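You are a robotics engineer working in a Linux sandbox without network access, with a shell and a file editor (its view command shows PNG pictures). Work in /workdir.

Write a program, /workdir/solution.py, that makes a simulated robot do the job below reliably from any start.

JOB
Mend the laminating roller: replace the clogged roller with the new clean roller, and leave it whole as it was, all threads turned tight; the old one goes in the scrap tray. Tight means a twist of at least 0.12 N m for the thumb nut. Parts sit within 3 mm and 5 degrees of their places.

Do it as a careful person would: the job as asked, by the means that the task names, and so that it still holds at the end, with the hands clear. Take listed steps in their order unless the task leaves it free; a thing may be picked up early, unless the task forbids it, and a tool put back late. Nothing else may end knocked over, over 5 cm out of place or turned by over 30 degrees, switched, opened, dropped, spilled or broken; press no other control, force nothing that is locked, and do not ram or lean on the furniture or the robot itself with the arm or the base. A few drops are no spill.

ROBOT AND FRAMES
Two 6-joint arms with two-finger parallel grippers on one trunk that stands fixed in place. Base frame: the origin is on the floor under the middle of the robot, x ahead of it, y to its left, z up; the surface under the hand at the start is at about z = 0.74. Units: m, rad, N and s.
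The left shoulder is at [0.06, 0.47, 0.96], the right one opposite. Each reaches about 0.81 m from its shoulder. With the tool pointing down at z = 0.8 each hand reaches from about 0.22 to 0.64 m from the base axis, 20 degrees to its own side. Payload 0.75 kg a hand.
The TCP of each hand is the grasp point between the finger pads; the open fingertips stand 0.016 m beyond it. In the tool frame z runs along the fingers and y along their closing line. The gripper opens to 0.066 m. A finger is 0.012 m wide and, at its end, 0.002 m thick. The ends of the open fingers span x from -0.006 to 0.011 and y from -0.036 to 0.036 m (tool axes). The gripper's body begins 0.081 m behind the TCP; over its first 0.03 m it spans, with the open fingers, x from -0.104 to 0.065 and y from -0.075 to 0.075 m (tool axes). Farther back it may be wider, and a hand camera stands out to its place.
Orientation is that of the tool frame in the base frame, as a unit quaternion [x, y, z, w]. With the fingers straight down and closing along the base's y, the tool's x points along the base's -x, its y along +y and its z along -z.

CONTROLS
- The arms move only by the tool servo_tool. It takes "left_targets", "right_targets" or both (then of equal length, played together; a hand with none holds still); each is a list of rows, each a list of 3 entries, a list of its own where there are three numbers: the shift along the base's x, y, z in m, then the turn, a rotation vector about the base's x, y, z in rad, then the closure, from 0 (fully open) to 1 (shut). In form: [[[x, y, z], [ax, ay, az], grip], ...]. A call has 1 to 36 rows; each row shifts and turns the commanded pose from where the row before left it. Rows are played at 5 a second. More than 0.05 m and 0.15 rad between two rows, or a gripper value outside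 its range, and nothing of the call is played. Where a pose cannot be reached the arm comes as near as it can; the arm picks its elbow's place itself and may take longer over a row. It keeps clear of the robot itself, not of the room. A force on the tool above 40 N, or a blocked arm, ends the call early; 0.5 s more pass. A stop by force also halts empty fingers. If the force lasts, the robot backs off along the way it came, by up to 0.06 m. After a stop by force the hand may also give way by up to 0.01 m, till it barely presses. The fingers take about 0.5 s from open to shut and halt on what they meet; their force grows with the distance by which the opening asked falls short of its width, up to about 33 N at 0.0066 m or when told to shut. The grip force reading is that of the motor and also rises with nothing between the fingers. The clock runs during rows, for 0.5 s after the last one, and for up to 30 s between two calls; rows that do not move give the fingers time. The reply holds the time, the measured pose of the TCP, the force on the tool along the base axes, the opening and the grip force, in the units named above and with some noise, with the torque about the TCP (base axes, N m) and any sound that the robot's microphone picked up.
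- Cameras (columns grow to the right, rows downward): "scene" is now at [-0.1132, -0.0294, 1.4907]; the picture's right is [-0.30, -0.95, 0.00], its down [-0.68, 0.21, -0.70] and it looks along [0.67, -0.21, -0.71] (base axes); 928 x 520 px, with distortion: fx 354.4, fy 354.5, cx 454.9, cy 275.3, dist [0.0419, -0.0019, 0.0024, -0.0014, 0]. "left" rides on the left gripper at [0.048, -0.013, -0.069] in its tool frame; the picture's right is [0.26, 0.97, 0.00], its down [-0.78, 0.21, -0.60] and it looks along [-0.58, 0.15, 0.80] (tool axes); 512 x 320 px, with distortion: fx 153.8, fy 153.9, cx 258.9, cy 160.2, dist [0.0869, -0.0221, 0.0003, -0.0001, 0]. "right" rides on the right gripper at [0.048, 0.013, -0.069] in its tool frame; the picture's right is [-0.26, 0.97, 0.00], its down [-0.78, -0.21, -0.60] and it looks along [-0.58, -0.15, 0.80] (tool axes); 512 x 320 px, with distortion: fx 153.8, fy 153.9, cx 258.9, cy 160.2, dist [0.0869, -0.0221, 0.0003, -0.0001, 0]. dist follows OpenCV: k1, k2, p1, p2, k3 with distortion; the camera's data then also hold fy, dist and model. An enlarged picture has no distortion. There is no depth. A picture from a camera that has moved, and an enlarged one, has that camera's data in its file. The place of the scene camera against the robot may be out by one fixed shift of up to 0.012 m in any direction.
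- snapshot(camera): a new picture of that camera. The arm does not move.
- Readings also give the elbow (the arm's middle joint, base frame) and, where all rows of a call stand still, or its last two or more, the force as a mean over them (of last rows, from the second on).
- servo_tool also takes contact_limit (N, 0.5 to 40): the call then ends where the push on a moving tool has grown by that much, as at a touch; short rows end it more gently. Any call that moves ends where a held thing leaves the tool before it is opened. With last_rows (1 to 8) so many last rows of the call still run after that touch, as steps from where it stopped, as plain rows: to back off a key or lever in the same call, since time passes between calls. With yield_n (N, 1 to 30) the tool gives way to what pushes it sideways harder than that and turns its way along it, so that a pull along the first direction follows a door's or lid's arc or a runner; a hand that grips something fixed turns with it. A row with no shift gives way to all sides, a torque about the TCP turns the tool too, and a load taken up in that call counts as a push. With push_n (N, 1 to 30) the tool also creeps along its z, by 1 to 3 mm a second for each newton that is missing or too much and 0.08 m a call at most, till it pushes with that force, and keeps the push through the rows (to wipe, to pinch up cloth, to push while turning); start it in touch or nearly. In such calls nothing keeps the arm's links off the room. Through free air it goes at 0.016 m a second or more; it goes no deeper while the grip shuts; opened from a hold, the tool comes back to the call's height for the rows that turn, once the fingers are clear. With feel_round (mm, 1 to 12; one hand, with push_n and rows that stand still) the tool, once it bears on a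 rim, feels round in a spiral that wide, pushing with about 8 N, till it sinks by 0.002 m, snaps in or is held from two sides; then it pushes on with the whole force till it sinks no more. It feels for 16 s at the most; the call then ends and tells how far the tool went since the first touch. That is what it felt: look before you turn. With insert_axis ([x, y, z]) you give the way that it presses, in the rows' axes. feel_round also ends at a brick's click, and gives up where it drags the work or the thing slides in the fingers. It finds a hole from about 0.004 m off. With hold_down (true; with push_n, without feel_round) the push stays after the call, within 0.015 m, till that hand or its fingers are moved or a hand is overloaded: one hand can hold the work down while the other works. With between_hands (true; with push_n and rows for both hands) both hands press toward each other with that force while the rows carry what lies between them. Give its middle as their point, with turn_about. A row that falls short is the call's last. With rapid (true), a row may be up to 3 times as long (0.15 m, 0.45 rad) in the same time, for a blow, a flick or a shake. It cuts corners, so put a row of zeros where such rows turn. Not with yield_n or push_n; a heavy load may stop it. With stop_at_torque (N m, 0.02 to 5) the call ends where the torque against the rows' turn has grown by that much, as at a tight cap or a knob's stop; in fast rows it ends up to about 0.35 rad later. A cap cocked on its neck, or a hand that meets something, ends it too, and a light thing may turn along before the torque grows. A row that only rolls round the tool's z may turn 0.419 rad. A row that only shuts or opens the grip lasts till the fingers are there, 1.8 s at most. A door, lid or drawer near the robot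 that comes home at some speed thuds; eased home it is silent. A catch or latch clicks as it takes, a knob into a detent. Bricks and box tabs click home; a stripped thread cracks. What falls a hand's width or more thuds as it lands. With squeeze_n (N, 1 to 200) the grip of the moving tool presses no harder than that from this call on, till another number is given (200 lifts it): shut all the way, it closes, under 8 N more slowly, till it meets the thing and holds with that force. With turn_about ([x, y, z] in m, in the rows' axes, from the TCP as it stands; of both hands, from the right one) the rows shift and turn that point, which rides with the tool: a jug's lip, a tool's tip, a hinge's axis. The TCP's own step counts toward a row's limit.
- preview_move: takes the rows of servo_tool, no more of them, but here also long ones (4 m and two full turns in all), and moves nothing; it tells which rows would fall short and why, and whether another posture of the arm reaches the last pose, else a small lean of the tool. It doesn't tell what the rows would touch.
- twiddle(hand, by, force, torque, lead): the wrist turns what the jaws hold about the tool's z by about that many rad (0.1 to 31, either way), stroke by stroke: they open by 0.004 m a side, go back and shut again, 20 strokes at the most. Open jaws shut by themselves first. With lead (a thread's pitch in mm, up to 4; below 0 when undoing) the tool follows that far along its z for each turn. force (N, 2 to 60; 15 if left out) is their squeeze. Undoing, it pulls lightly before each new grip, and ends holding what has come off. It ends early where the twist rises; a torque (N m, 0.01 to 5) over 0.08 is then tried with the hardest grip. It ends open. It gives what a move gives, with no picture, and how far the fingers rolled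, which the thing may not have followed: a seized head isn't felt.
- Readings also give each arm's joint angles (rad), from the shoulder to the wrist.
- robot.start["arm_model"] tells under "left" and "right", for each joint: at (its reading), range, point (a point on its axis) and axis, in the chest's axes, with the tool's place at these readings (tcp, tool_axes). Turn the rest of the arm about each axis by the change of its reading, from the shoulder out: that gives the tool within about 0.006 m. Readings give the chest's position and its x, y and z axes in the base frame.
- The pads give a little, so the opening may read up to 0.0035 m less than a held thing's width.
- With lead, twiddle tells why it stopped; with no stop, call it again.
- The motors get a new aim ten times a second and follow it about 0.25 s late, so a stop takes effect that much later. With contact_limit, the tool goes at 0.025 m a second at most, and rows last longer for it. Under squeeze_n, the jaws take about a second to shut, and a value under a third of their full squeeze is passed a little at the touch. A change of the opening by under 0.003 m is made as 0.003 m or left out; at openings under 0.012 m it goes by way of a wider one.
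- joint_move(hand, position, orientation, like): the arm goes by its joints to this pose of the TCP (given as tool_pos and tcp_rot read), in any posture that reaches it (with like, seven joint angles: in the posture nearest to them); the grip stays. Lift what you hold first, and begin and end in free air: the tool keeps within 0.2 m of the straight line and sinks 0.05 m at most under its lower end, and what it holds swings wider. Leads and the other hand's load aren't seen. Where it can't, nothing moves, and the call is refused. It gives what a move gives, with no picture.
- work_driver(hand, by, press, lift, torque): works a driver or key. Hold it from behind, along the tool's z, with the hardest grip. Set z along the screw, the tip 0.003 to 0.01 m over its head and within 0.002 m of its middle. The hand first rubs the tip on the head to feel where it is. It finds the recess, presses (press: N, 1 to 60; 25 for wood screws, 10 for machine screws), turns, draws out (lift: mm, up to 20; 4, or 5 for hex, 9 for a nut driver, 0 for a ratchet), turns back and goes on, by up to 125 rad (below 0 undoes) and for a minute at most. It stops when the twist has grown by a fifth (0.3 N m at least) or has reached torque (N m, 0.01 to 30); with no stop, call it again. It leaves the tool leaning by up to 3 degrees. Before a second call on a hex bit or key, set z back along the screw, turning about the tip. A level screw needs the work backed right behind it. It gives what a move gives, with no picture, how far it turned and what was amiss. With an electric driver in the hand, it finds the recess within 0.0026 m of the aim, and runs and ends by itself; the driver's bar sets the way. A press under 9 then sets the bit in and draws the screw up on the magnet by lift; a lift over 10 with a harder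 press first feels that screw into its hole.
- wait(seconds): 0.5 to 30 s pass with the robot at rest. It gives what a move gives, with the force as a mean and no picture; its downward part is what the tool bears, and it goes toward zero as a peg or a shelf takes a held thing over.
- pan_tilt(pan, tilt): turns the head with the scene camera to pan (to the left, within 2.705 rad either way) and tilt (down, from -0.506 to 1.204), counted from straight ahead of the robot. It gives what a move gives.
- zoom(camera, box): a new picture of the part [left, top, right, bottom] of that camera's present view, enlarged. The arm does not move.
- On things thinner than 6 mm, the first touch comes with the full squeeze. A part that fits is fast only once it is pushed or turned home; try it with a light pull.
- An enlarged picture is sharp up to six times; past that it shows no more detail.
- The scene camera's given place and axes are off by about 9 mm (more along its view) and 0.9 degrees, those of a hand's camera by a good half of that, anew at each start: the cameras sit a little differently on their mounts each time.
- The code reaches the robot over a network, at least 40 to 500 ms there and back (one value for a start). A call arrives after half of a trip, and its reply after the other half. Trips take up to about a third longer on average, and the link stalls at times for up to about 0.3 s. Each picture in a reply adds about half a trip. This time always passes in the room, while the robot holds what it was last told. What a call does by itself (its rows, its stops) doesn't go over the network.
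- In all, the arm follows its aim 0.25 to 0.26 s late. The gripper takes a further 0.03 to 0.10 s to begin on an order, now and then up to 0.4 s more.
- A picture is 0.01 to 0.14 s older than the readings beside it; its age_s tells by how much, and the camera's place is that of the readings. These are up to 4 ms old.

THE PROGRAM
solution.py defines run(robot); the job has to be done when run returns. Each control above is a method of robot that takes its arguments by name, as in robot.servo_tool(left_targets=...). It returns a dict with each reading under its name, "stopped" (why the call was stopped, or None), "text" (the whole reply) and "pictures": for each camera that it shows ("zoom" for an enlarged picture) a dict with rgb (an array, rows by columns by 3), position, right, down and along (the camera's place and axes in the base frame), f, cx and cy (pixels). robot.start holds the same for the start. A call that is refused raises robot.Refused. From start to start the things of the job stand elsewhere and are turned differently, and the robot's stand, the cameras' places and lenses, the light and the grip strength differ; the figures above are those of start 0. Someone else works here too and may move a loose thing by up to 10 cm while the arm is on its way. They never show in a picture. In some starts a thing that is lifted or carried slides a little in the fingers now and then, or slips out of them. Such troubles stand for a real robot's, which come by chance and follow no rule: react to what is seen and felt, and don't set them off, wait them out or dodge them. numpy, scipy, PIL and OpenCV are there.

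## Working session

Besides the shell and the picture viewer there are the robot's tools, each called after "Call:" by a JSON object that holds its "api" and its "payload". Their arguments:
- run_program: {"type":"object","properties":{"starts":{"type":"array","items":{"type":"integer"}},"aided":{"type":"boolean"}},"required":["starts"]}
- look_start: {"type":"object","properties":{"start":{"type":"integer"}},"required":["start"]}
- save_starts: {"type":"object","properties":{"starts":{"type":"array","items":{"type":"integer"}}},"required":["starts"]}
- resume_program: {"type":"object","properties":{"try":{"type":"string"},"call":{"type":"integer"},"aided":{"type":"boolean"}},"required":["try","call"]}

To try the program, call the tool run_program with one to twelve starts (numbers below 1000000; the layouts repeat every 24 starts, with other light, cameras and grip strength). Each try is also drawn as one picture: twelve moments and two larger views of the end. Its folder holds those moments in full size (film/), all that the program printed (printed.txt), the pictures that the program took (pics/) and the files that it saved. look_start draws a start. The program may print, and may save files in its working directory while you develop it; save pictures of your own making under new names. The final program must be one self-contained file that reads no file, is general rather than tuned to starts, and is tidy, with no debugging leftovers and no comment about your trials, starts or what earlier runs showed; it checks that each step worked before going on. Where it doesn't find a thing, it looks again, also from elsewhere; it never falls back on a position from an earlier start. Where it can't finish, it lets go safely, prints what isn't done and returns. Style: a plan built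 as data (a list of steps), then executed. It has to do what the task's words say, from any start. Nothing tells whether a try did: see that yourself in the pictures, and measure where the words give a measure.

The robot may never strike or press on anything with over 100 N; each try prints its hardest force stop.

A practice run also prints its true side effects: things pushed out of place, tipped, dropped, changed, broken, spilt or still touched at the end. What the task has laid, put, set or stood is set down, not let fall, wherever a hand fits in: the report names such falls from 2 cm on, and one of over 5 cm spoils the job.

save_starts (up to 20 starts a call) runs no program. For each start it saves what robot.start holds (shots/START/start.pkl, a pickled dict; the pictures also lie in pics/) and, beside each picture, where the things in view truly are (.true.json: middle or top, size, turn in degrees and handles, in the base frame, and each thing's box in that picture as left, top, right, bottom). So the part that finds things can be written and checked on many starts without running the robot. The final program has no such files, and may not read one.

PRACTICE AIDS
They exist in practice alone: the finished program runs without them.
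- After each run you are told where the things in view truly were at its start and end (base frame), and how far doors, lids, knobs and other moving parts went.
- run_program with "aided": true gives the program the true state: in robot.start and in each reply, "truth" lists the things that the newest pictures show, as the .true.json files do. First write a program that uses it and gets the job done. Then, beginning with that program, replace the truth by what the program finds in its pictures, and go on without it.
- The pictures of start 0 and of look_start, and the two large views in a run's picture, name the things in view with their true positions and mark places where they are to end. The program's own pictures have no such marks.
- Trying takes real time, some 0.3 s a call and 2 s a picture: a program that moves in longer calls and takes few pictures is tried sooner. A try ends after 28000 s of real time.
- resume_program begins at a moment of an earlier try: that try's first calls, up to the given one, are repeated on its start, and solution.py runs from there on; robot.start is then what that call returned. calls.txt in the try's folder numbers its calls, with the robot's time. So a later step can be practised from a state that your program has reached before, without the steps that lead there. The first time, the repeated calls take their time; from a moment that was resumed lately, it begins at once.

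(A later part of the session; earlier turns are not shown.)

```bash
cd /workdir && cat src/p7_job.py
```

```text
# -------------------------------------------------------------------- the job

STROKE = 2.6            # the wrist turns the nut from this angle on one side to the same on the other
PITCH = 0.001
TIGHT = 0.2             # twist beyond that of the freely running nut, in N m
PARALLAX = 0.0016 * X   # how far, in the tool frame, a roller seems to lie beside a nut that is right over it
TRIES = 15


def side_of(arm):
    return 1 if arm.hand == "left" else -1


class Job:
    def __init__(self, robot):
        self.link = Link(robot)
        self.arms = [Arm(self.link, hand) for hand in SHOULDER]
        self.room = Room()
        self.camera = None                  # the scene camera's whole view
        self.camera_shift = np.zeros(3)     # from its given to its true place
        self.regrips = 0
        self.nut_arm = self.thread = self.nut_lean = None
        self.roller_arm = self.roller_hold = self.roller_side = self.roller_lean = self.axle_tip = None

    # -- looking

    def face(self, pan):
        self.link("pan_tilt", pan=pan, tilt=0.88)
        picture = self.link("snapshot", camera="scene")["pictures"]["scene"]
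        self.camera = self.scene_view(picture, bench_colour(picture["rgb"]))

    def scene_view(self, picture, bench):
        axes = np.array([picture["right"], picture["down"], picture["along"]])
        view = View(picture, picture["position"] + self.camera_shift, axes, bench)
        for arm in self.arms:
            pos, rot = arm.pose()
            joints = [pos - 0.11 * rot[:, 2], pos - 0.21 * rot[:, 2], np.array(arm.reading("elbow")), SHOULDER[arm.hand]]
            solids = [cylinder(Part(a, unit(a - b)), norm(a - b), 0.045) for a, b in zip(joints, joints[1:])]
            solids += [pos + points @ rot.T for points in (FINGER_POINTS, BODY_POINTS)]
            if arm.load:
                solids.append(cylinder(moved(arm.hold, pos, rot), KINDS[arm.load].length))
            for solid in solids:
                view.hide(solid, 0.016 * view.scale(pos))
        return view

    def picture(self, aside=0.0):
        """An enlarged view of the bench round the work, or as far as this to its left."""
        focus = np.array([0.45, 0, 0]) if self.room.axle is None else self.room.axle
        corners = focus + aside * Y + np.array([[x, y, z] for x, z in ((-0.21, TABLE), (0.24, 0.83)) for y in (-0.33, 0.33)])
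        size = np.array(self.camera.hidden.shape[::-1])
        return self.scene_view(self.link.zoom("scene", self.camera.project(corners), size, 6), self.camera.bench)

    def look(self, aside=0.0):
        carrier = self.carrier()
        return self.room.update(self.picture(aside), carrier and carrier.load)

    def look_from_above(self, arm, place):
        """Look at the bench round a place through a hand's camera."""
        rot = tool(arm.bearing(place), 0.0)
        self.travel(self.use(arm), at_height(place - 0.2 * heading(arm.bearing(place)), 1.02), rot)
        self.calibrate(arm)
        pos, rot = arm.pose()
        view = arm.eye.without_fingers(arm.eye.view(rot.T @ (at_height(place, TABLE) - pos), 0.13))
        view.place, view.axes = pos - arm.offset + rot @ view.place, view.axes @ rot.T
        return self.room.update(view)

    def find(self, name):
        """Make sure that a loose part's place is known, looking from elsewhere where it is not in view."""
        if name in self.look() or name in self.room.parts:
            return
        for arm in self.arms:
            self.park(arm)
        if any(name in self.look(aside) for aside in (0, -0.3)):
            return
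        for arm, step in product(self.arms, ([0.08, 0, 0], [-0.08, 0.12, 0], [0.08, 0.15, 0])):
            if name in self.look_from_above(arm, self.room.axle + np.array(step) * [1, side_of(arm), 0]):
                return
        raise Trouble(f"the {name} is nowhere to be seen")

    def calibrate(self, arm):
        """Set the hand's camera by its fingers, with another background behind them until they show plainly."""
        start, rot = arm.pose()
        for step in range(5):
            if arm.eye.trust > 0.82:
                break
            if step:
                arm.move(start + step * (0.025 * Z - 0.02 * heading(arm.bearing(start))), rot)
            arm.eye.calibrate()
        if norm(arm.pose()[0] - start) > 0.01:
            arm.move(start, rot)
        if not arm.eye.trust:
            raise Trouble(f"the {arm.hand} camera does not show the fingers plainly")

    def sight(self, arm, looks, guess, doubt, plumb=False, **options):
        """Measure a part with the hand's camera; with plumb it is known to stand upright."""
        pos, rot = arm.pose()
        seen = arm.eye.measure(looks, moved(guess, -rot.T @ pos, rot.T), doubt, **options)
        if seen and plumb:
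            arm.plumb(seen.axis)
        return seen and moved(seen, *arm.pose())

    def sight_roller(self, arm, name, guess, doubt):
        if is_standing(guess):
            seen = self.sight(arm, LOOKS[name], guess, doubt, plumb=True)
            return seen and Part(seen.top, Z)
        swings = np.outer(span(8 * doubt, 0.1), arm.pose()[1][2])
        return self.sight(arm, CAREFUL_LOOKS[name], guess, max(doubt, 0.008), swings=swings)

    def sight_nut(self, arm, guess, doubt):
        """Measure the nut on the bench; while its place is in much doubt, so is the way in which it rests."""
        if doubt > 0.01:
            pos, rot = arm.pose()
            seen = arm.eye.nut_at_rest(rot.T @ (below_top(guess, NUT_HEAD / 2) - pos), rot[2], doubt)
            return seen and moved(seen, pos, rot)
        seen = self.sight(arm, LOOKS[NUT] if is_standing(guess) else WHOLE_NUT, guess, doubt)
        return seen and moved(guess, below_top(seen, NUT_HEAD / 2) - below_top(guess, NUT_HEAD / 2))

    def regard(self, arm, fine=False):
        """Measure how the carried part lies in the fingers."""
        name = arm.load
        if name == NUT and slant(arm.hold) > 0.25:
            return      # its face does not show well enough
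        looks = LOOKS[name] if slant(arm.hold) < 1 else CAREFUL_LOOKS[name]
        hold = (arm.eye.measure(looks, arm.hold, 0.005, fine=fine and name != NUT)
                or arm.eye.measure(CAREFUL_LOOKS[name], arm.hold, 0.015 if name == NUT else 0.025,
                                   swings=grid([0], span(0.75, 0.15), [0])))
        if hold is None and fine:
            raise Trouble(f"the {name} does not show in the fingers")
        arm.hold = hold or arm.hold

    # -- moving about

    def carrier(self):
        return next((arm for arm in self.arms if arm.load), None)

    def use(self, arm):
        for other in self.arms:
            if other is not arm:
                self.park(other)
        return arm

    def park(self, arm):
        if not arm.parked:
            self.travel(arm, arm.rest, tool(0))
            arm.park()

    def travel(self, arm, pos, rot):
        """Go up, over and down to a pose, as high as the things on the way demand."""
        here, axes = arm.pose()
        if norm(level(pos - here)) > 0.04 or norm(turn_vector(rot @ axes.T)) > 0.4:
            space = Space(self.room)
            for height in (TRANSIT, 0.97, 1.02, 1.08):
                ends = [(at_height(p, max(p[2], height)), r) for p, r in ((here, axes), (pos, rot))]
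                way = arm.line(*(arm.as_read(*end) for end in ends))
                if min(space.clearance(p - arm.offset, arm.upright(p) @ r) for p, r in way) > 0.025:
                    break
            if ends[0][0][2] > here[2] + 0.005:
                arm.move(*ends[0])
            arm.move(*ends[1])
        arm.move(pos, rot)

    def lower(self, arm, pos, rot, start):
        """From start above pos, lower the carried part until something bears it; give the height of that."""
        for height in np.arange(start, -0.035, -0.003):
            arm.move(pos + height * Z, rot, learn=False)
            above = arm.pose()[0][2] - pos[2]
            if above - height > 0.005:
                arm.move(pos + (above - 0.002) * Z, rot, learn=False)
                return above
        raise Trouble(f"nothing bears the {arm.load}")

    def let_go(self, arm):
        arm.jaws(OPENING[arm.load])
        pos, rot = arm.pose()
        arm.move(pos + way_out(rot), rot)

    # -- picking up and setting down

    def grip(self, arm, name, hold, stance):
        """Close the fingers on a part, steering by the hand's camera.

        Give the part as it was last seen, or None where it rests otherwise than the stance has it.
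        """
        self.use(arm).jaws(OPENING[name])
        part, side = moved(stance.part, arm.offset), stance.rot[:, 1]
        pos, rot = pose_for(hold, part, side)
        self.travel(arm, pos + way_out(rot), rot)
        self.calibrate(arm)
        for doubt, back in ((0.025, 0.45), (0.008, 0.1), (0.004, 0)):
            part = self.sight_nut(arm, part, doubt) if name == NUT else self.sight_roller(arm, name, part, doubt)
            if part is None:
                if name not in self.room.mounted:
                    self.room.forget(name)
                raise Trouble(f"the {name} is not where it was")
            if name == NUT and part.axis @ stance.part.axis < 0.96:
                self.room.parts[NUT] = resting_nut(below_top(stance.part, NUT_HEIGHT / 2), part.axis)
                return None
            pos, rot = pose_for(hold, part, side)
            if back:
                arm.move(pos + back * way_out(rot), rot)
        arm.settle(pos, rot, 0.0015)
        arm.jaws(SHUT)
        if not arm.gripping():
            raise Trouble(f"the fingers missed the {name}")
        arm.offset[2] = np.clip(part.top[2] - stance.part.top[2], -0.008, 0.008)
        arm.load, arm.hold = name, hold
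        self.room.forget(name)
        return part

    def place(self, arm, goals):
        """Set the carried part down on the best of goals(), which are looked at again from close by."""
        name, waiting = arm.load, None
        for _ in range(4):
            stance = Space(self.room, name).stance(arm.hand, arm.hold, goals())
            if stance is None:
                raise Trouble(f"the {arm.hand} hand cannot set the {name} down there")
            pos, rot = stance.pos + arm.offset, stance.rot
            there = waiting is not None and norm(pos + way_out(rot) - waiting) < 0.035
            waiting = pos + way_out(rot)
            self.travel(arm, waiting, rot)
            if there:
                break
            self.look()
            self.regard(arm)
        self.room.shunned.append(stance.part.top)       # unless it proves good
        arm.move(pos + 0.02 * Z, rot)
        if self.lower(arm, pos, rot, 0.012) > 0.018:
            raise Trouble(f"the {name} met something on its way down")
        self.room.shunned.pop()
        self.let_go(arm)
        self.room.parts[name] = settled(stance.part) if name == NUT else stance.part

    def free_spots(self, arm, name):
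        return free_spots(self.room, name, (self.nut_arm if name == NUT else arm).hand)

    def spots(self, arm, fit=lambda spot: True):
        """A few free and fit places for the arm's load, as upright as it can be set down."""
        space, ways = Space(self.room, arm.load), ways_to_rest(arm.load, arm.hold, self.free_spots(arm, arm.load))
        for wanted, places in product((fit, lambda spot: True), ways):
            found = list(islice((spot for spot in places if space.stance(arm.hand, arm.hold, [spot]) and wanted(spot)), 5))
            if found:
                return found
        return []

    def fetch(self, name, merit):
        """Get a loose part into a grip that merit(arm, hold) rates, by way of the bench if need be."""
        for _ in range(12):
            if not self.carrier():
                self.find(name)
                self.pick(name, merit)
            arm = self.carrier()
            if arm and merit(arm, arm.hold) is not None:
                return arm
            if arm:
                self.set_down_for_better_grip(arm, merit)
        raise Trouble(f"there is no good grip on the {name}")

    def set_down_for_better_grip(self, arm, merit):
        name, space = arm.load, Space(self.room, arm.load)
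        good = [(other, hold) for other, hold in product(self.arms, holds_for(name, Part(Z, Z)))
                if merit(other, hold) is not None]

        def helps(spot):
            most = slant(arm.hold) - 0.25
            if name == NUT:
                spot = settled(spot)
                most = min(most, np.arccos(spot.axis[2]) - 0.6)
            grips = good if is_standing(spot) else [
                (other, hold) for other, hold in product(self.arms, holds_for(name, spot)) if slant(hold) < most]
            return any(space.stance(other.hand, hold, [spot]) for other, hold in grips)

        self.place(arm, lambda: self.spots(arm, helps))
        self.regrips += 1

    def pick(self, name, merit):
        """Take a loose part up in a grip that has merit, or else in the one that leads to such a grip soonest."""
        part, space = self.room.parts[name], Space(self.room, name)
        choices = []
        for arm, hold in product(self.arms, holds_for(name, part)):
            stance = space.stance(arm.hand, hold, ends_of(name, part))
            if stance is None:
                continue
            worth = merit(arm, hold)
            if worth is None:
                halfway = space.stance(arm.hand, hold, self.free_spots(arm, name)[:120:8])
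                worth = halfway.score - 10 if halfway else -20 - 3 * slant(hold)
            choices.append((stance.score + worth, arm, hold, stance))
        if not choices:
            raise Trouble(f"no hand can get at the {name}")
        _, arm, hold, stance = max(choices, key=lambda choice: choice[0])
        if self.grip(arm, name, hold, stance):
            pos, rot = arm.pose()
            arm.move(pos + 0.05 * Z, rot)
            self.regard(arm)

    # -- work at the axle

    def feel_down(self, arm, pos, depth):
        """Sink in short steps until something stops it, or to this depth under pos; give the place of the touch."""
        lag, step = 0.0, 0.002
        now = touch = arm.pose()[0]
        while now[2] > pos[2] - depth and lag < (0.0055 if arm.reading("ft_force")[2] > 2.5 else 0.01):
            arm.nudge(0.5 * level(pos - now) - step * Z)
            before, now = now, arm.pose()[0]
            lag = max(lag + step - (before[2] - now[2]), 0)
            if before[2] > pos[2] - 0.002:
                touch = now
        return touch

    def sight_axle(self, arm, tip):
        """The axle's tip, from the roller on it that shows past the carried nut."""
        roller = Part(tip + (SEAT + ROLLER_LENGTH - AXLE_TIP) * Z, Z)
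        seen = self.sight(arm, SHINY_ROLLER, roller, 0.004, lean=0.02, behind=cylinder(arm.hold, NUT_HEAD))
        if seen is None or norm(seen.top - roller.top) > 0.008:
            return tip
        return at_height(seen.top - arm.pose()[1] @ PARALLAX, tip[2])
< truncated lines 317-363 >
... seat, stirring it free where it wedges."""
        arm, seat = self.roller_arm, self.axle_tip[2] + SEAT - AXLE_TIP
        pos, rot = pose_for(arm.hold, Part(self.roller_foot() + ROLLER_LENGTH * Z, Z), self.roller_side)
        stirs = 0
        while (way := self.roller_foot()[2] - seat) > 0.012:
            height = arm.pose()[0][2]
            arm.move(at_height(pos, height - min(way - 0.005, 0.012)), rot, step=0.005, learn=False)
            if arm.pose()[0][2] > height - 0.003:
                stirs += 1
                if stirs > 10:
                    raise Trouble("the clean roller sticks on the axle")
                arm.move(at_height(pos, arm.pose()[0][2] - 0.006), rot, learn=False)
                arm.stir(min(0.003 + 0.002 * stirs, 0.011))
                self.regard(arm)
        self.lower(arm, at_height(pos, arm.pose()[0][2] - way), rot, 0.006)

    def nut_is_fast(self):
        """Pull lightly at the gripped nut.  True if its thread holds it; else it has been lifted clear."""
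        arm = self.nut_arm
        start = arm.pose()[0][2]
        for pulls, rise in ((1, 0.005), (2, 0.011)):
            arm.push(0.014 * Z)
            if arm.pose()[0][2] < start + rise and arm.reading("ft_force")[2] < -7:
                arm.push((0.0008 - 0.014 * pulls) * Z)
                return True
        return False

    def nut_catches(self):
        """Give the carried nut one stroke and try whether it has caught its thread."""
        arm = self.nut_arm
        arm.roll(2 * STROKE, advance=PITCH)
        arm.push(0.004 * Z)
        if self.nut_is_fast():
            return True
        arm.roll(-2 * STROKE)
        return False

    def nut_pose(self, nut, end):
        """The tool pose that grips the nut at one end of the wrist's stroke."""
        side = (tool(self.nut_arm.bearing(self.room.axle)) @ turn_z(end * STROKE))[:, 1]
        return pose_for(TURNING_HOLD, Part(nut.top, Z), side)

    def reach_nut(self):
        """Bring the open fingers round the nut on the axle."""
        arm = self.use(self.nut_arm)
        arm.lean = self.nut_lean
        arm.jaws(OPEN)
        pos, rot = self.nut_pose(self.thread, -1)
        if norm(arm.pose()[0] - pos) > 0.015:
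            self.travel(arm, pos + 0.03 * Z, rot)
        nut = self.sight(arm, LOOKS[NUT], moved(self.thread, 0.003 * Z), 0.008)
        if nut is None:
            self.room.forget(NUT)
            raise Trouble("the nut does not show on the axle")
        arm.move(*self.nut_pose(nut, -1))
        return nut

    def regrip_nut(self, nut, end):
        """Swing the open fingers to one end of the stroke and shut them on the nut; give the nut as seen."""
        arm = self.nut_arm
        arm.jaws(AJAR)
        arm.roll(inverse(arm.hand, *arm.as_read(*self.nut_pose(nut, end)))[5] - arm.joints()[5])
        nut = self.sight(arm, LOOKS[NUT], Part(nut.top, Z), 0.005, lean=0.02) or nut
        arm.settle(*self.nut_pose(nut, end))
        arm.jaws(SHUT)
        if not arm.gripping():
            raise Trouble("the fingers missed the nut")
        return nut

    def unscrew(self, nut):
        """Undo the nut stroke by stroke, until a light pull lifts it off."""
        arm = self.nut_arm
        for _ in range(14):
            nut = self.regrip_nut(nut, 1)
            arm.roll(-2 * STROKE)
            pos, rot = arm.pose()
            if not self.nut_is_fast():
                arm.load, arm.hold = NUT, TURNING_HOLD
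                self.room.forget(NUT)
                arm.move(pos + 0.04 * Z, rot)
                self.regard(arm)
                return
        raise Trouble("the nut does not come off")

    def drive_nut(self, gap, running):
        """One stroke of screwing on, slower as the twist rises.  True once the nut is tight."""
        arm, turned, pressed = self.nut_arm, 0.0, 0.0
        quick = 1.3 if gap > 0.0025 else 0.26
        step = quick if gap > 0.0025 else 0.07
        while turned + step < 2 * STROKE + 0.01:
            arm.roll(step, advance=step * PITCH / (2 * np.pi))
            turned += step
            twist = arm.reading("moment")[2]
            extra = twist - np.median(running)
            pressed = pressed + step if extra > 0.14 and step < quick else 0.0
            if extra > TIGHT or pressed > 0.5:
                return True
            if extra < 0.06:
                running.append(twist)
            step = min(2 * step, quick) if extra < 0.06 else 0.05
        return False

    # -- the steps of the plan

    def survey(self):
        for arm in self.arms:
            arm.park()
            arm.closure = OPEN
            arm.play([arm.aim] * 2, squeeze_n=200)
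            arm.parked = True
        for pan in (0.0, -0.4, 0.4):
            try:
                self.face(pan)
                self.look()
            except Trouble:
                continue
            if self.room.tray:
                return
        raise Trouble("the laminating roller and the scrap tray are not both in view")

    def sight_seated_nut(self, arm, guess, doubt):
        """Measure the nut, and learn how the hand leans from the upright roller under it."""
        nut = self.sight(arm, LOOKS[NUT], guess, doubt)
        if nut is None:
            raise Trouble("the hand's camera does not show the nut")
        whole = self.sight(arm, NUT_ON_ROLLER, nut, 0.002, swings=grid(span(0.06, 0.03), span(0.06, 0.03), [0]))
        if whole and norm(whole.top - nut.top) < 0.003:
            pos, rot = arm.pose()
            arm.plumb(rot.T @ whole.axis)
            nut = moved(moved(whole, -rot.T @ pos, rot.T), *arm.pose())
        return Part(nut.top, Z)

    def measure_thread(self):
        arm = self.nut_arm = min(self.arms, key=lambda arm: norm(SHOULDER[arm.hand] - self.room.axle))
        nut = self.room.seat(NUT)
        pos, rot = self.nut_pose(nut, 0)
        self.travel(arm, pos + 0.05 * Z, rot)
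        self.calibrate(arm)
        for doubt, above in ((0.04, 0.03), (0.008, 0.006), (0.004, 0)):
            nut = self.sight_seated_nut(arm, nut, doubt)
            if above:
                pos, rot = self.nut_pose(nut, -1)
                arm.move(pos + above * Z, rot)
        self.thread, self.nut_lean = nut, arm.lean
        arm.offset = (nut.top[2] - NUT_TOP) * Z
        error = level(nut.top - self.room.axle)
        self.camera_shift += error
        self.camera.place = self.camera.place + error
        self.room.shift(error)

    def take_nut_off(self):
        if NUT in self.room.mounted:
            self.unscrew(self.reach_nut())
        if self.nut_arm.load:
            self.look()
            self.place(self.nut_arm, lambda: self.spots(self.nut_arm))

    def tray_merit(self, arm, hold):
        stance = Space(self.room, OLD).stance(arm.hand, hold, self.tray_goals(hold))
        return stance and stance.score

    def tray_goals(self, hold):
        return tray_spots(self.room, upright=0 < -hold.axis[0] < 0.8)

    def pull_old_roller_off(self):
        """Pull the roller off with a grip that also suits the clean one, noting where it leaves the axle."""
        if OLD not in self.room.mounted:
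            return
        self.look()
        choices = []
        for arm, hold in product(self.arms, STANDING_HOLDS):
            stance = Space(self.room, at_axle=True).stance(arm.hand, hold, [self.room.seat(OLD)], lift=0.1)
            if stance:
                clean = self.room.parts.get(NEW)
                pick = clean and is_standing(clean) and Space(self.room, NEW).stance(arm.hand, hold, [clean])
                later = [-3 if merit is None else merit for merit in (pick.score if pick else None, self.tray_merit(arm, hold))]
                choices.append((stance.score + 0.5 * sum(later) - abs(hold.axis[0] + 0.53), arm, hold, stance))
        if not choices:
            raise Trouble("no hand can get at the clogged roller")
        _, arm, hold, stance = max(choices, key=lambda choice: choice[0])
        seated = self.grip(arm, OLD, hold, stance)
        arm.offset = seated.top - stance.part.top
        self.regard(arm, fine=True)
        if norm(np.cross(arm.hold.top - hold.top + 0.03 * (hold.axis - arm.hold.axis), hold.axis)) > 0.0035:
            arm.eye.trust = min(arm.eye.trust, 0.75)
            self.leave_on_axle(arm, "the clogged roller is not in the middle of the fingers")
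        arm.plumb(arm.hold.axis)
        pos, rot = arm.pose()
        tip_height = moved(arm.hold, pos, rot).top[2] + AXLE_TIP - SEAT - ROLLER_LENGTH
        self.roller_arm, self.roller_hold, self.roller_side, self.roller_lean = arm, hold, rot[:, 1], arm.lean
        self.axle_tip = at_height(seated.top, tip_height)
        for rise in (0.025, 0.05, 0.072, 0.09, 0.11):
            arm.move(pos + rise * Z, rot, step=0.006, learn=False)
            if arm.pose()[0][2] < pos[2] + rise - 0.014:
                arm.move(pos + 0.004 * Z, rot, step=0.006, learn=False)
                self.leave_on_axle(arm, "the clogged roller sticks on the axle")
            if rise == 0.072:
                self.regard(arm, fine=True)
                self.axle_tip = at_height(below_top(moved(arm.hold, *arm.pose()), ROLLER_LENGTH), tip_height)

    def leave_on_axle(self, arm, reason):
        self.room.mount(arm.load)
        arm.jaws(OPEN)
        raise Trouble(reason)

    def old_roller_in_tray(self):
        part = self.room.parts.get(OLD)
        return part is not None and self.room.in_tray(below_top(part, ROLLER_LENGTH / 2))

    def scrap_old_roller(self):
        if not self.carrier():
            self.find(OLD)
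        if not self.old_roller_in_tray():
            arm = self.fetch(OLD, self.tray_merit)
            self.place(arm, lambda: self.tray_goals(arm.hold))
            self.look()
        if not self.old_roller_in_tray():
            raise Trouble("the clogged roller is not in the tray")

    def roller_merit(self, arm, hold):
        return 0 if arm is self.roller_arm and alike(hold, self.roller_hold, 0.14) else None

    def nut_merit(self, arm, hold):
        """The nut has to sit square and deep in the fingers; each new grip makes the hand a little less choosy."""
        deep = norm(hold.top - TURNING_HOLD.top) < min(0.005 + 0.0002 * self.regrips, 0.008)
        return 0 if arm is self.nut_arm and slant(hold) < 0.2 and deep else None

    def put_clean_roller_on(self):
        arm = self.roller_arm
        seat = Part(self.axle_tip + (SEAT + ROLLER_LENGTH - AXLE_TIP) * Z, Z)
        if NEW not in self.room.mounted:
            self.fetch(NEW, self.roller_merit)
            arm.lean = self.roller_lean
            self.feed(arm, self.axle_tip, self.roller_side, 0.006, self.roller_merit, self.roller_is_on)
            self.slide_roller_down()
            self.room.mount(NEW)
            self.let_go(arm)
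        self.use(arm).lean = self.roller_lean
        pos, rot = pose_for(self.roller_hold, seat, self.roller_side)
        self.travel(arm, pos + way_out(rot), rot)
        seen = self.sight(arm, LOOKS[NEW], seat, 0.01)
        if seen is None or norm(seen.top - seat.top) > 0.01:
            self.room.forget(NEW)
            raise Trouble("the clean roller does not show on its seat")

    def screw_nut_on(self):
        arm = self.nut_arm
        if NUT in self.room.mounted:
            nut = self.reach_nut()
        else:
            self.fetch(NUT, self.nut_merit)
            arm.lean = self.nut_lean
            tip = self.thread.top + (AXLE_TIP - NUT_TOP) * Z
            self.feed(arm, tip, self.nut_pose(self.thread, -1)[1][:, 1], 0.011, self.nut_merit, self.nut_catches)
            nut = moved(arm.hold, *arm.pose())
            self.room.mount(NUT)
        running, was_tight = [0.07], False
        for stroke in range(18):
            nut = self.regrip_nut(nut, -1)
            gap = nut.top[2] - self.thread.top[2]
            tight = self.drive_nut(0 if was_tight else gap, running)
            if tight and was_tight and gap < 0.0035:
                self.let_go(arm)
                return
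            if (tight and was_tight) or (stroke > 7 and gap > 0.0035):
                break
            was_tight = tight
        self.unscrew(nut)
        raise Trouble("the nut did not run down its thread")

    def clear_and_check(self):
        for arm in self.arms:
            self.park(arm)
        self.look()
        if not self.old_roller_in_tray():
            self.scrap_old_roller()
            for arm in self.arms:
                self.park(arm)

    # -- when a step fails

    def recover(self):
        """Let go of what is not being carried, withdraw, and see whether a part that was lost is on the axle."""
        for arm in self.arms:
            if arm.load and arm.gripping():
                pos, rot = arm.pose()
                arm.move(at_height(pos, max(pos[2], TRANSIT)), rot, step=0.008)
                self.regard(arm)
            elif not arm.parked and self.room.axle is not None:
                self.let_go(arm)
                self.park(arm)
        lost = set(KINDS) - set(self.room.parts)
        if lost and self.room.axle is not None and not self.carrier():
            self.room.view = self.picture()
            for name in filter(self.room.on_axle, lost):
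                self.room.mount(name)

    def retreat(self):
        """Take the arms out of the way by their joints, where they do not follow a line."""
        for arm in self.arms:
            if not arm.load:
                arm.jaws(OPEN)
            arm.park()

    def give_up(self):
        arm = self.carrier()
        if arm:
            self.place(arm, lambda: self.spots(arm))
        self.recover()


PLAN = [
    ("look over the bench", Job.survey),
    ("measure the nut on the axle", Job.measure_thread),
    ("unscrew the thumb nut and lay it aside", Job.take_nut_off),
    ("pull the clogged roller off the axle", Job.pull_old_roller_off),
    ("set the clogged roller down in the scrap tray", Job.scrap_old_roller),
    ("slide the clean roller on the axle", Job.put_clean_roller_on),
    ("screw the thumb nut on and tighten it", Job.screw_nut_on),
    ("clear the hands and check the work", Job.clear_and_check),
]


def attempt(action, job):
    """Carry out an action; True if it worked."""
    try:
        action(job)
        return True
    except Exception as trouble:
        print(f"Trouble: {trouble}.")
        return False


def carry_out(action, job):
    for _ in range(TRIES):
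        if attempt(action, job):
            return True
        for remedy in (Job.recover, Job.recover, Job.retreat):
            if attempt(remedy, job):
                break
    return False


def run(robot):
    job = Job(robot)
    for index, (_, action) in enumerate(PLAN):
        if not carry_out(action, job):
            carry_out(Job.give_up, job)
            print("Not done: " + "; ".join(title for title, _ in PLAN[index:]) + ".")
            return
    print("Done: the clean roller is on, its nut is tight and the clogged roller is in the scrap tray.")
```

```bash
cd /workdir && sed -n 310,368p src/p7_job.py
```

```text
    def sight_axle(self, arm, tip):
        """The axle's tip, from the roller on it that shows past the carried nut."""
        roller = Part(tip + (SEAT + ROLLER_LENGTH - AXLE_TIP) * Z, Z)
        seen = self.sight(arm, SHINY_ROLLER, roller, 0.004, lean=0.02, behind=cylinder(arm.hold, NUT_HEAD))
        if seen is None or norm(seen.top - roller.top) > 0.008:
            return tip
        return at_height(seen.top - arm.pose()[1] @ PARALLAX, tip[2])

    def hover(self, arm, tip, aside, side):
        """Hold the carried part just over a place by the axle's tip; give the place where the tool would touch."""
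        pos, rot = pose_for(arm.hold, Part(tip + aside + KINDS[arm.load].length * Z, Z), side)
        arm.move(pos + 0.005 * Z, rot, step=0.006)
        for _ in range(3):
            arm.settle(pos + 0.005 * Z, rot, 0.0008)
            error = self.sight_axle(arm, tip) - tip if arm.load == NUT else np.zeros(3)
            pos, tip = pos + error, tip + error
            if norm(error) < 0.0008:
                break
        return pos, rot

    def feed(self, arm, tip, side, depth, merit, is_on):
        """Put the carried part's bore over the axle's tip, trying round about it until is_on()."""
        spots = grid(span(0.007, 0.0005), span(0.007, 0.0005), [0])
        chance = 1 / (1 + (spots ** 2).sum(1) / 0.0025 ** 2) ** 3
        catches = norm(spots[:, None] - spots[None], axis=2) < 0.0013
        pos, rot = pose_for(arm.hold, Part(tip + KINDS[arm.load].length * Z, Z), side)
        self.travel(arm, pos + 0.02 * Z, rot)
        for _ in range(20):
            self.regard(arm, fine=True)
            if merit(arm, arm.hold) is None:
                raise Trouble(f"the {arm.load} has shifted in the fingers")
            aside = spots[np.argmax(catches @ chance)]
            pos, rot = self.hover(arm, tip, aside, side)
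            touch = self.feel_down(arm, pos, depth)
            if is_on():
                return
            chance *= 1 - 0.8 * np.exp(-(norm(level(pos - aside + spots - touch), axis=1) / 0.0015) ** 4)
            arm.move(at_height(pos, max(pos[2], touch[2]) + 0.008), rot, step=0.006)
        raise Trouble(f"the {arm.load} does not go on the axle")

    def roller_foot(self):
        arm = self.roller_arm
        return below_top(moved(arm.hold, *arm.pose()), ROLLER_LENGTH)

    def roller_is_on(self):
        """Whether the carried roller's foot has sunk past the axle's tip."""
        if self.roller_foot()[2] > self.axle_tip[2] - 0.005:
            return False
        self.regard(self.roller_arm, fine=True)
        past = self.roller_foot() - self.axle_tip
        return past[2] < -0.0045 and norm(past[:2]) < 0.009

    def slide_roller_down(self):
        """Take the roller down the axle to its seat, stirring it free where it wedges."""
        arm, seat = self.roller_arm, self.axle_tip[2] + SEAT - AXLE_TIP
        pos, rot = pose_for(arm.hold, Part(self.roller_foot() + ROLLER_LENGTH * Z, Z), self.roller_side)
        stirs = 0
        while (way := self.roller_foot()[2] - seat) > 0.012:
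            height = arm.pose()[0][2]
```

```bash
cd /workdir && cat src/p3_eye.py
```

```text
# --------------------------------------------------------------- hand cameras

HAND_PICTURE, HAND_FOCAL, HAND_CENTRE = np.array([512, 320]), 153.8, np.array([258.9, 160.2])
# Corners of a finger's outline in the tool frame, with y counted from its pad.
FINGER = np.array([[13.15, 12.06, -9], [8.8, 0.21, 14.89], [-1.27, -0.13, 13.96], [-9.51, 2.16, -9]]) / 1000

REACHES = (0.0035, 0.002, 0.001, 0.0005)    # how far from an outline its edges are sought, round by round

# A part's looks: its colours, the length that has them, and the lines of its outline.
# A line is its kind, its radius, its depths under the top face and its number of points.
Looks = namedtuple("Looks", "colours length lines")
NUT_LINES = [("top", 0.012, 0, 0, 60), ("hole", 0.0037, 0, 0, 24)]
ROLLER_LINES = [("top", RADIUS, 0, 0, 60), ("side", RADIUS, 0.002, 0.073, 40), ("bottom", RADIUS, 0.075, 0, 60)]
LOOKS = {NUT: Looks(("brass",), NUT_HEAD, NUT_LINES),
         OLD: Looks(("resin",), ROLLER_LENGTH, ROLLER_LINES),
         NEW: Looks(("steel",), ROLLER_LENGTH, ROLLER_LINES)}
# Near the bench the clean roller mirrors it, and is then known by its ribs and its bore.
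SHINY_ROLLER = Looks(("steel",), ROLLER_LENGTH, ROLLER_LINES + [("hole", 0.0046, 0, 0, 24), ("bore", 0.0046, 0.075, 0, 24)])
CAREFUL_LOOKS = {**LOOKS, NEW: SHINY_ROLLER}
NUT_ON_ROLLER = Looks(("brass", "resin"), 0.09,
                      NUT_LINES + [("side", RADIUS, 0.017, 0.088, 30), ("bottom", RADIUS, 0.09, 0, 50)])
WHOLE_NUT = Looks(("brass",), NUT_HEAD, NUT_LINES + [
    ("side", RADIUS, 0.001, 0.007, 8), ("bottom", 0.012, NUT_HEAD, 0, 60), ("side", 0.006, 0.009, 0.013, 6),
    ("bottom", 0.006, NUT_HEIGHT, 0, 40), ("bore", 0.0037, NUT_HEIGHT, 0, 30)])
NUT_RESTS = (0, np.pi / 4, np.pi / 2, np.pi)    # the slant of its axis: upright, on head and boss, on its rim, upturned


def outline(lines, part, eye):
    """Points and tangents of a turned part's outline, and which of them show from the eye."""
    rise = (eye - part.top) @ part.axis
    toward = eye - part.top - rise * part.axis
    distance, u = norm(toward), unit(toward)
    v = np.cross(part.axis, u)
    points, tangents, visible = [], [], []
    for kind, radius, depth, end, count in lines:
        limb = np.arccos(min(radius / distance, 0.99))
        t = (np.arange(count)[:, None] + 0.5) / count
        if kind == "side":
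            for sign in (1, -1):
                rim = radius * (np.cos(limb) * u + sign * np.sin(limb) * v)
                points.append(part.top + rim - (depth + (end - depth) * t) * part.axis)
                tangents.append(np.tile(-sign * part.axis, (count, 1)))
                visible.append(np.full(count, distance > radius))
            continue
        angle = 2 * np.pi * t - np.pi
        points.append(below_top(part, depth) + radius * (np.cos(angle) * u + np.sin(angle) * v))
        tangents.append(np.cos(angle) * v - np.sin(angle) * u)
        near, above = np.abs(angle[:, 0]) < 0.97 * limb, (rise + depth) / distance
        visible.append({"top": near | (above > 0.1), "bottom": near | (above < -0.1),
                        "hole": np.full(count, above > 0.3), "bore": np.full(count, above < -0.3)}[kind])
    points, tangents, visible = np.vstack(points), np.vstack(tangents), np.concatenate(visible)
    if lines is WHOLE_NUT.lines and rise > -NUT_HEAD:       # the head may hide the boss
        under = np.maximum((part.top - points) @ part.axis - NUT_HEAD, 0)[:, None]
        crossings = points + (eye - points) * under / (under + NUT_HEAD + rise)
        visible &= (under[:, 0] < 1e-6) | (norm(crossings - below_top(part, NUT_HEAD), axis=1) > RADIUS)
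    return points, tangents, visible


def robust_fit(misses, weights, x, spread, scale):
    """Minimise misses(x), damping those beyond scale, with x drawn toward zero by its spread."""
    for _ in range(4):
        r = misses(x)
        slope = np.stack([(misses(x + step) - r) / 1e-6 for step in 1e-6 * np.eye(len(x))], 1)
        w = weights / (1 + (r / scale) ** 2)
        prior = 4 / np.asarray(spread) ** 2
        x = x - np.linalg.solve(slope.T @ (slope * w[:, None]) + np.diag(prior), slope.T @ (r * w) + prior * x)
    return x


def fit_outline(views, lines, guess, reaches, lean):
    """Draw a part's outline onto the edges in the views; give the part and the share of edges that agree."""
    u, v = across(guess.axis)
    middle = 0.5 * max(line[2] for line in lines)

    def part(x):
        axis = unit(guess.axis + x[3] * u + x[4] * v)
        return Part(below_top(guess, middle) + x[:3] + middle * axis, axis)

    def misses(x):
        points = outline(lines, part(x), views[0].place)[0]
        return np.concatenate([((edge - view.project(points)) * normal).sum(1)
                               for view, (edge, normal) in zip(views, found)])

    x = np.zeros(5)
    for reach in reaches:
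        points, tangents, visible = outline(lines, part(x), views[0].place)
        found, weights, shown = [], [], []
        for view in views:
            width = max(2, round(reach * view.scale(below_top(guess, middle))))
            view.soften(max(1.0, width / 4), vivid=3)
            pixels, normals = view.normals(points, tangents)
            offsets, strengths = view.edges(pixels, normals, width)
            pick = np.arange(len(pixels)), np.argmax(np.minimum(strengths, 0.12) / (1 + 2 * (offsets / width) ** 2), 1)
            found.append((pixels + offsets[pick][:, None] * normals, normals))
            shown.append(visible & view.shows(pixels))
            weights.append(shown[-1] * np.clip(strengths[pick] / 0.05, 0, 1) * (strengths[pick] > 0.012))
        weights = np.concatenate(weights)
        x = robust_fit(misses, weights, x, [0.02] * 3 + [lean] * 2, max(width / 4, 0.8))
    agree = (np.abs(misses(x)) < max(1.5, 0.6 * width)) & (weights > 0.4)
    return part(x), agree.sum() / max(np.concatenate(shown).sum(), 20)


def likeness(view, evidence, looks, part, reach):
    """How well the part's silhouette covers the evidence at best within reach, and the shift that this takes."""
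    solid, mirror = cylinder(part, looks.length), None
    if looks is WHOLE_NUT:
        solid = np.vstack([solid, cylinder(part, NUT_HEIGHT, 0.004)])
    elif looks is SHINY_ROLLER:
        rise = (view.place - part.top) @ part.axis
        mirror = solid[:20] if rise > 0 else solid[20:] if rise < -looks.length else None
    return view.match(evidence, solid, reach, mirror)


def best_fit(view, looks, guess, doubt, lean, swings):
    """Seek a part by its colour, then by its outline; give the merit of the best fit, and the fit or None."""
    colours, length, lines = looks
    evidence, middle = view.evidence(*colours, unsure=("tray", "other")), below_top(guess, length / 2)
    if looks is SHINY_ROLLER:
        evidence = np.maximum(evidence, view.ribs(view.scale(middle)))
    starts, nearer = [], unit(view.place - middle)
    for step, swing in product(span(doubt / 2, max(doubt / 6, 0.002)), swings):
        centre, axis = middle + step * nearer, turn(swing) @ guess.axis
        start = Part(centre + axis * length / 2, axis)
        score, shift = likeness(view, evidence, looks, start, int(doubt * view.scale(centre)))
        found = view.place + view.ray(view.project(centre) + shift) * norm(centre - view.place)
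        starts.append((score, moved(start, found - centre)))
    starts.sort(key=lambda start: -start[0])
    fits = [(0.72, None)]

    def refine(start):
        for reaches in (REACHES, REACHES[2:]):
            fit, agree = fit_outline([view], lines, start, reaches, lean)
            colour = likeness(view, evidence, looks, fit, 1)[0]
            if colour > 0 and norm(fit.top - guess.top) < 2 * doubt + 0.02:
                fits.append((agree + 0.4 * colour, fit))
        fits.sort(key=lambda fit: -fit[0])

    for count, start in enumerate([guess] + [start for _, start in starts[:30:3]]):
        if count < 4 or fits[0][0] < 1:
            refine(start)
    for _ in range(4 if looks is SHINY_ROLLER else 0):      # shake an outline that may have caught on the ribs
        merit, part = fits[0]
        if part and merit < 1.1:
            for along, step in product((-0.005, -0.0025, 0, 0.0025, 0.005), (0, 0.005)):
                refine(moved(part, along * part.axis + step * nearer))
        if fits[0][0] < merit + 0.01:
            break
    return fits[0]


def finger_outline(side, width):
    corners = (FINGER + [0, width / 2, 0]) * [1, side, 1]
    points, tangents = [], []
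    for a, b, count in zip(corners, corners[1:], (20, 12, 20)):
        points.append(a + (b - a) * (np.arange(count)[:, None] + 0.5) / count)
        tangents.append(np.tile(-side * unit(b - a), (count, 1)))
    return np.vstack(points), np.vstack(tangents)


class Eye:
    """The camera on one hand.  It measures parts in that hand's tool frame."""

    def __init__(self, link, hand):
        self.link, self.hand = link, hand
        s = 1 if hand == "right" else -1
        self.place = np.array([0.0479, s * 0.0127, -0.0696])
        self.axes = Rotation.from_matrix([[-s * 0.2559, 0.9667, 0], [-0.7758, -s * 0.2053, -0.5967],
                                          [-0.5768, -s * 0.1527, 0.8025]]).as_matrix()
        self.bench = None
        self.trust = 0.0        # the share of the fingers' outlines that the mount accounts for

    def width(self):
        return self.link.state[self.hand + "_gripper_width"]

    def view(self, points, margin=0.0, most=6):
        """An enlarged picture that takes in these points with a margin around them."""
        d = (np.atleast_2d(points) - self.place) @ self.axes.T
        depth = np.maximum(d[:, 2:], 0.02)
        flat = np.vstack([(d[:, :2] + step * margin) / depth for step in grid([-1, 1], [-1, 1])])
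        r2 = np.minimum((flat ** 2).sum(1, keepdims=True), 3.5)
        pixels = np.clip(HAND_CENTRE + HAND_FOCAL * flat * (1 + 0.0869 * r2 - 0.0221 * r2 ** 2), 0, HAND_PICTURE)
        return View(self.link.zoom(self.hand, pixels, HAND_PICTURE, most), self.place, self.axes, self.bench)

    def without_fingers(self, view):
        stretched = FINGER[[1, 1, 2, 2]] + 2.4 * (FINGER - FINGER[[1, 1, 2, 2]])
        for side in (-1, 1):
            solid = np.vstack([stretched, stretched + [0, 0.06, 0]]) + [0, self.width() / 2, 0]
            view.hide(solid * [1, side, 1], view.f / 120)
        return view

    def calibrate(self):
        """Find how the camera sits on its mount, from the outlines of the open fingers."""
        if self.bench is None:
            self.bench = bench_colour(self.link("snapshot", camera=self.hand)["pictures"][self.hand]["rgb"])
        width = self.width()
        views = [self.view([0.003, side * width / 2, 0.004], most=4) for side in (-1, 1)]
        outlines = [finger_outline(side, width) for side in (-1, 1)]
        shifts, places = grid(span(70, 2.0), span(70, 2.0)), grid(*[span(0.014, 0.0005)] * 3)
        scores = -20 * (places ** 2).sum(1)
        for view, (points, tangents) in zip(views, outlines):
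            pixels, normals = view.normals(points, tangents)
            tried = pixels[None] + shifts[:, None]
            step = view.sample(view.image, tried + 3 * normals) - view.sample(view.image, tried - 3 * normals)
            table = np.clip(step.mean(2), -0.08, 0.08).mean(1).reshape(71, 71)
            cells = (view.project(points[26] - places) - view.project(points[26]) + 70) / 2
            scores += map_coordinates(table, cells.T, order=1)

        def mount(x):
            for view in views:
                view.place, view.axes = self.place + x[:3], self.axes @ turn(x[3:])

        def misses(x):
            mount(x)
            return np.concatenate([((edge - view.project(points)) * normal).sum(1)
                                   for view, (points, _), (edge, normal) in zip(views, outlines, found)])

        x = np.r_[places[np.argmax(scores)], 0, 0, 0]
        for reach in (7, 4, 3):
            mount(x)
            found, weights = [], []
            for view, line in zip(views, outlines):
                pixels, normals = view.normals(*line)
                offsets, strengths = view.edges(pixels, normals, reach, keep=1)
                found.append((pixels + offsets * normals, normals))
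                weights.append((strengths[:, 0] > 0.012) & view.shows(pixels))
            weights = np.concatenate(weights)
            x = robust_fit(misses, weights, x, [1] * 3 + [0.006] * 3, 0.7)
        agree = np.mean((np.abs(misses(x)) < 1) & weights)
        if agree > max(self.trust, 0.7):
            self.place, self.axes, self.trust = views[0].place, views[0].axes, agree

    def measure(self, looks, guess, doubt, lean=0.1, swings=((0, 0, 0),), fine=False, behind=None):
        """The part near the guess, or None.  It may be off by doubt, lean by lean and be turned by the swings."""
        view = self.without_fingers(self.view(cylinder(guess, looks.length), doubt + 0.004, most=4))
        if behind is not None:
            view.hide(behind, view.f / 120)
        _, part = best_fit(view, looks, guess, doubt, lean, swings)
        if part and fine:
            ends = [self.without_fingers(self.view(cylinder(Part(below_top(part, depth), part.axis), 0.012), 0.003))
                    for depth in (0, looks.length - 0.012)]
            part, _ = fit_outline(ends + [view], looks.lines, part, REACHES[2:], lean)
        return part

    def nut_at_rest(self, middle, up, doubt):
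        """The nut near this place in whichever way it rests on the bench, or None."""
        view = self.without_fingers(self.view(middle, doubt + 0.016, most=4))
        found = []
        for tilt in NUT_RESTS:
            axis = np.cos(tilt) * up + np.sin(tilt) * across(up)[0]
            yaws = np.arange(24) * np.pi / 12 if 0 < tilt < np.pi else [0]
            merit, fit = best_fit(view, WHOLE_NUT, Part(middle + axis * NUT_HEAD / 2, axis), doubt, 0.1, np.outer(yaws, up))
            if fit and abs(np.arccos(fit.axis @ up) - tilt) < 0.25:
                axis = np.cos(tilt) * up + np.sin(tilt) * unit(fit.axis - (fit.axis @ up) * up)
                # Seen from its boss, the nut has the edges of its other side as well, and more that could be missed.
                bonus = 0.17 * np.clip(unit(fit.top - self.place) @ axis / 0.3, 0, 1)
                found.append((merit + bonus, Part(below_top(fit, NUT_HEAD / 2) + axis * NUT_HEAD / 2, axis)))
        return max(found, key=lambda fit: fit[0], default=(0, None))[1]
```

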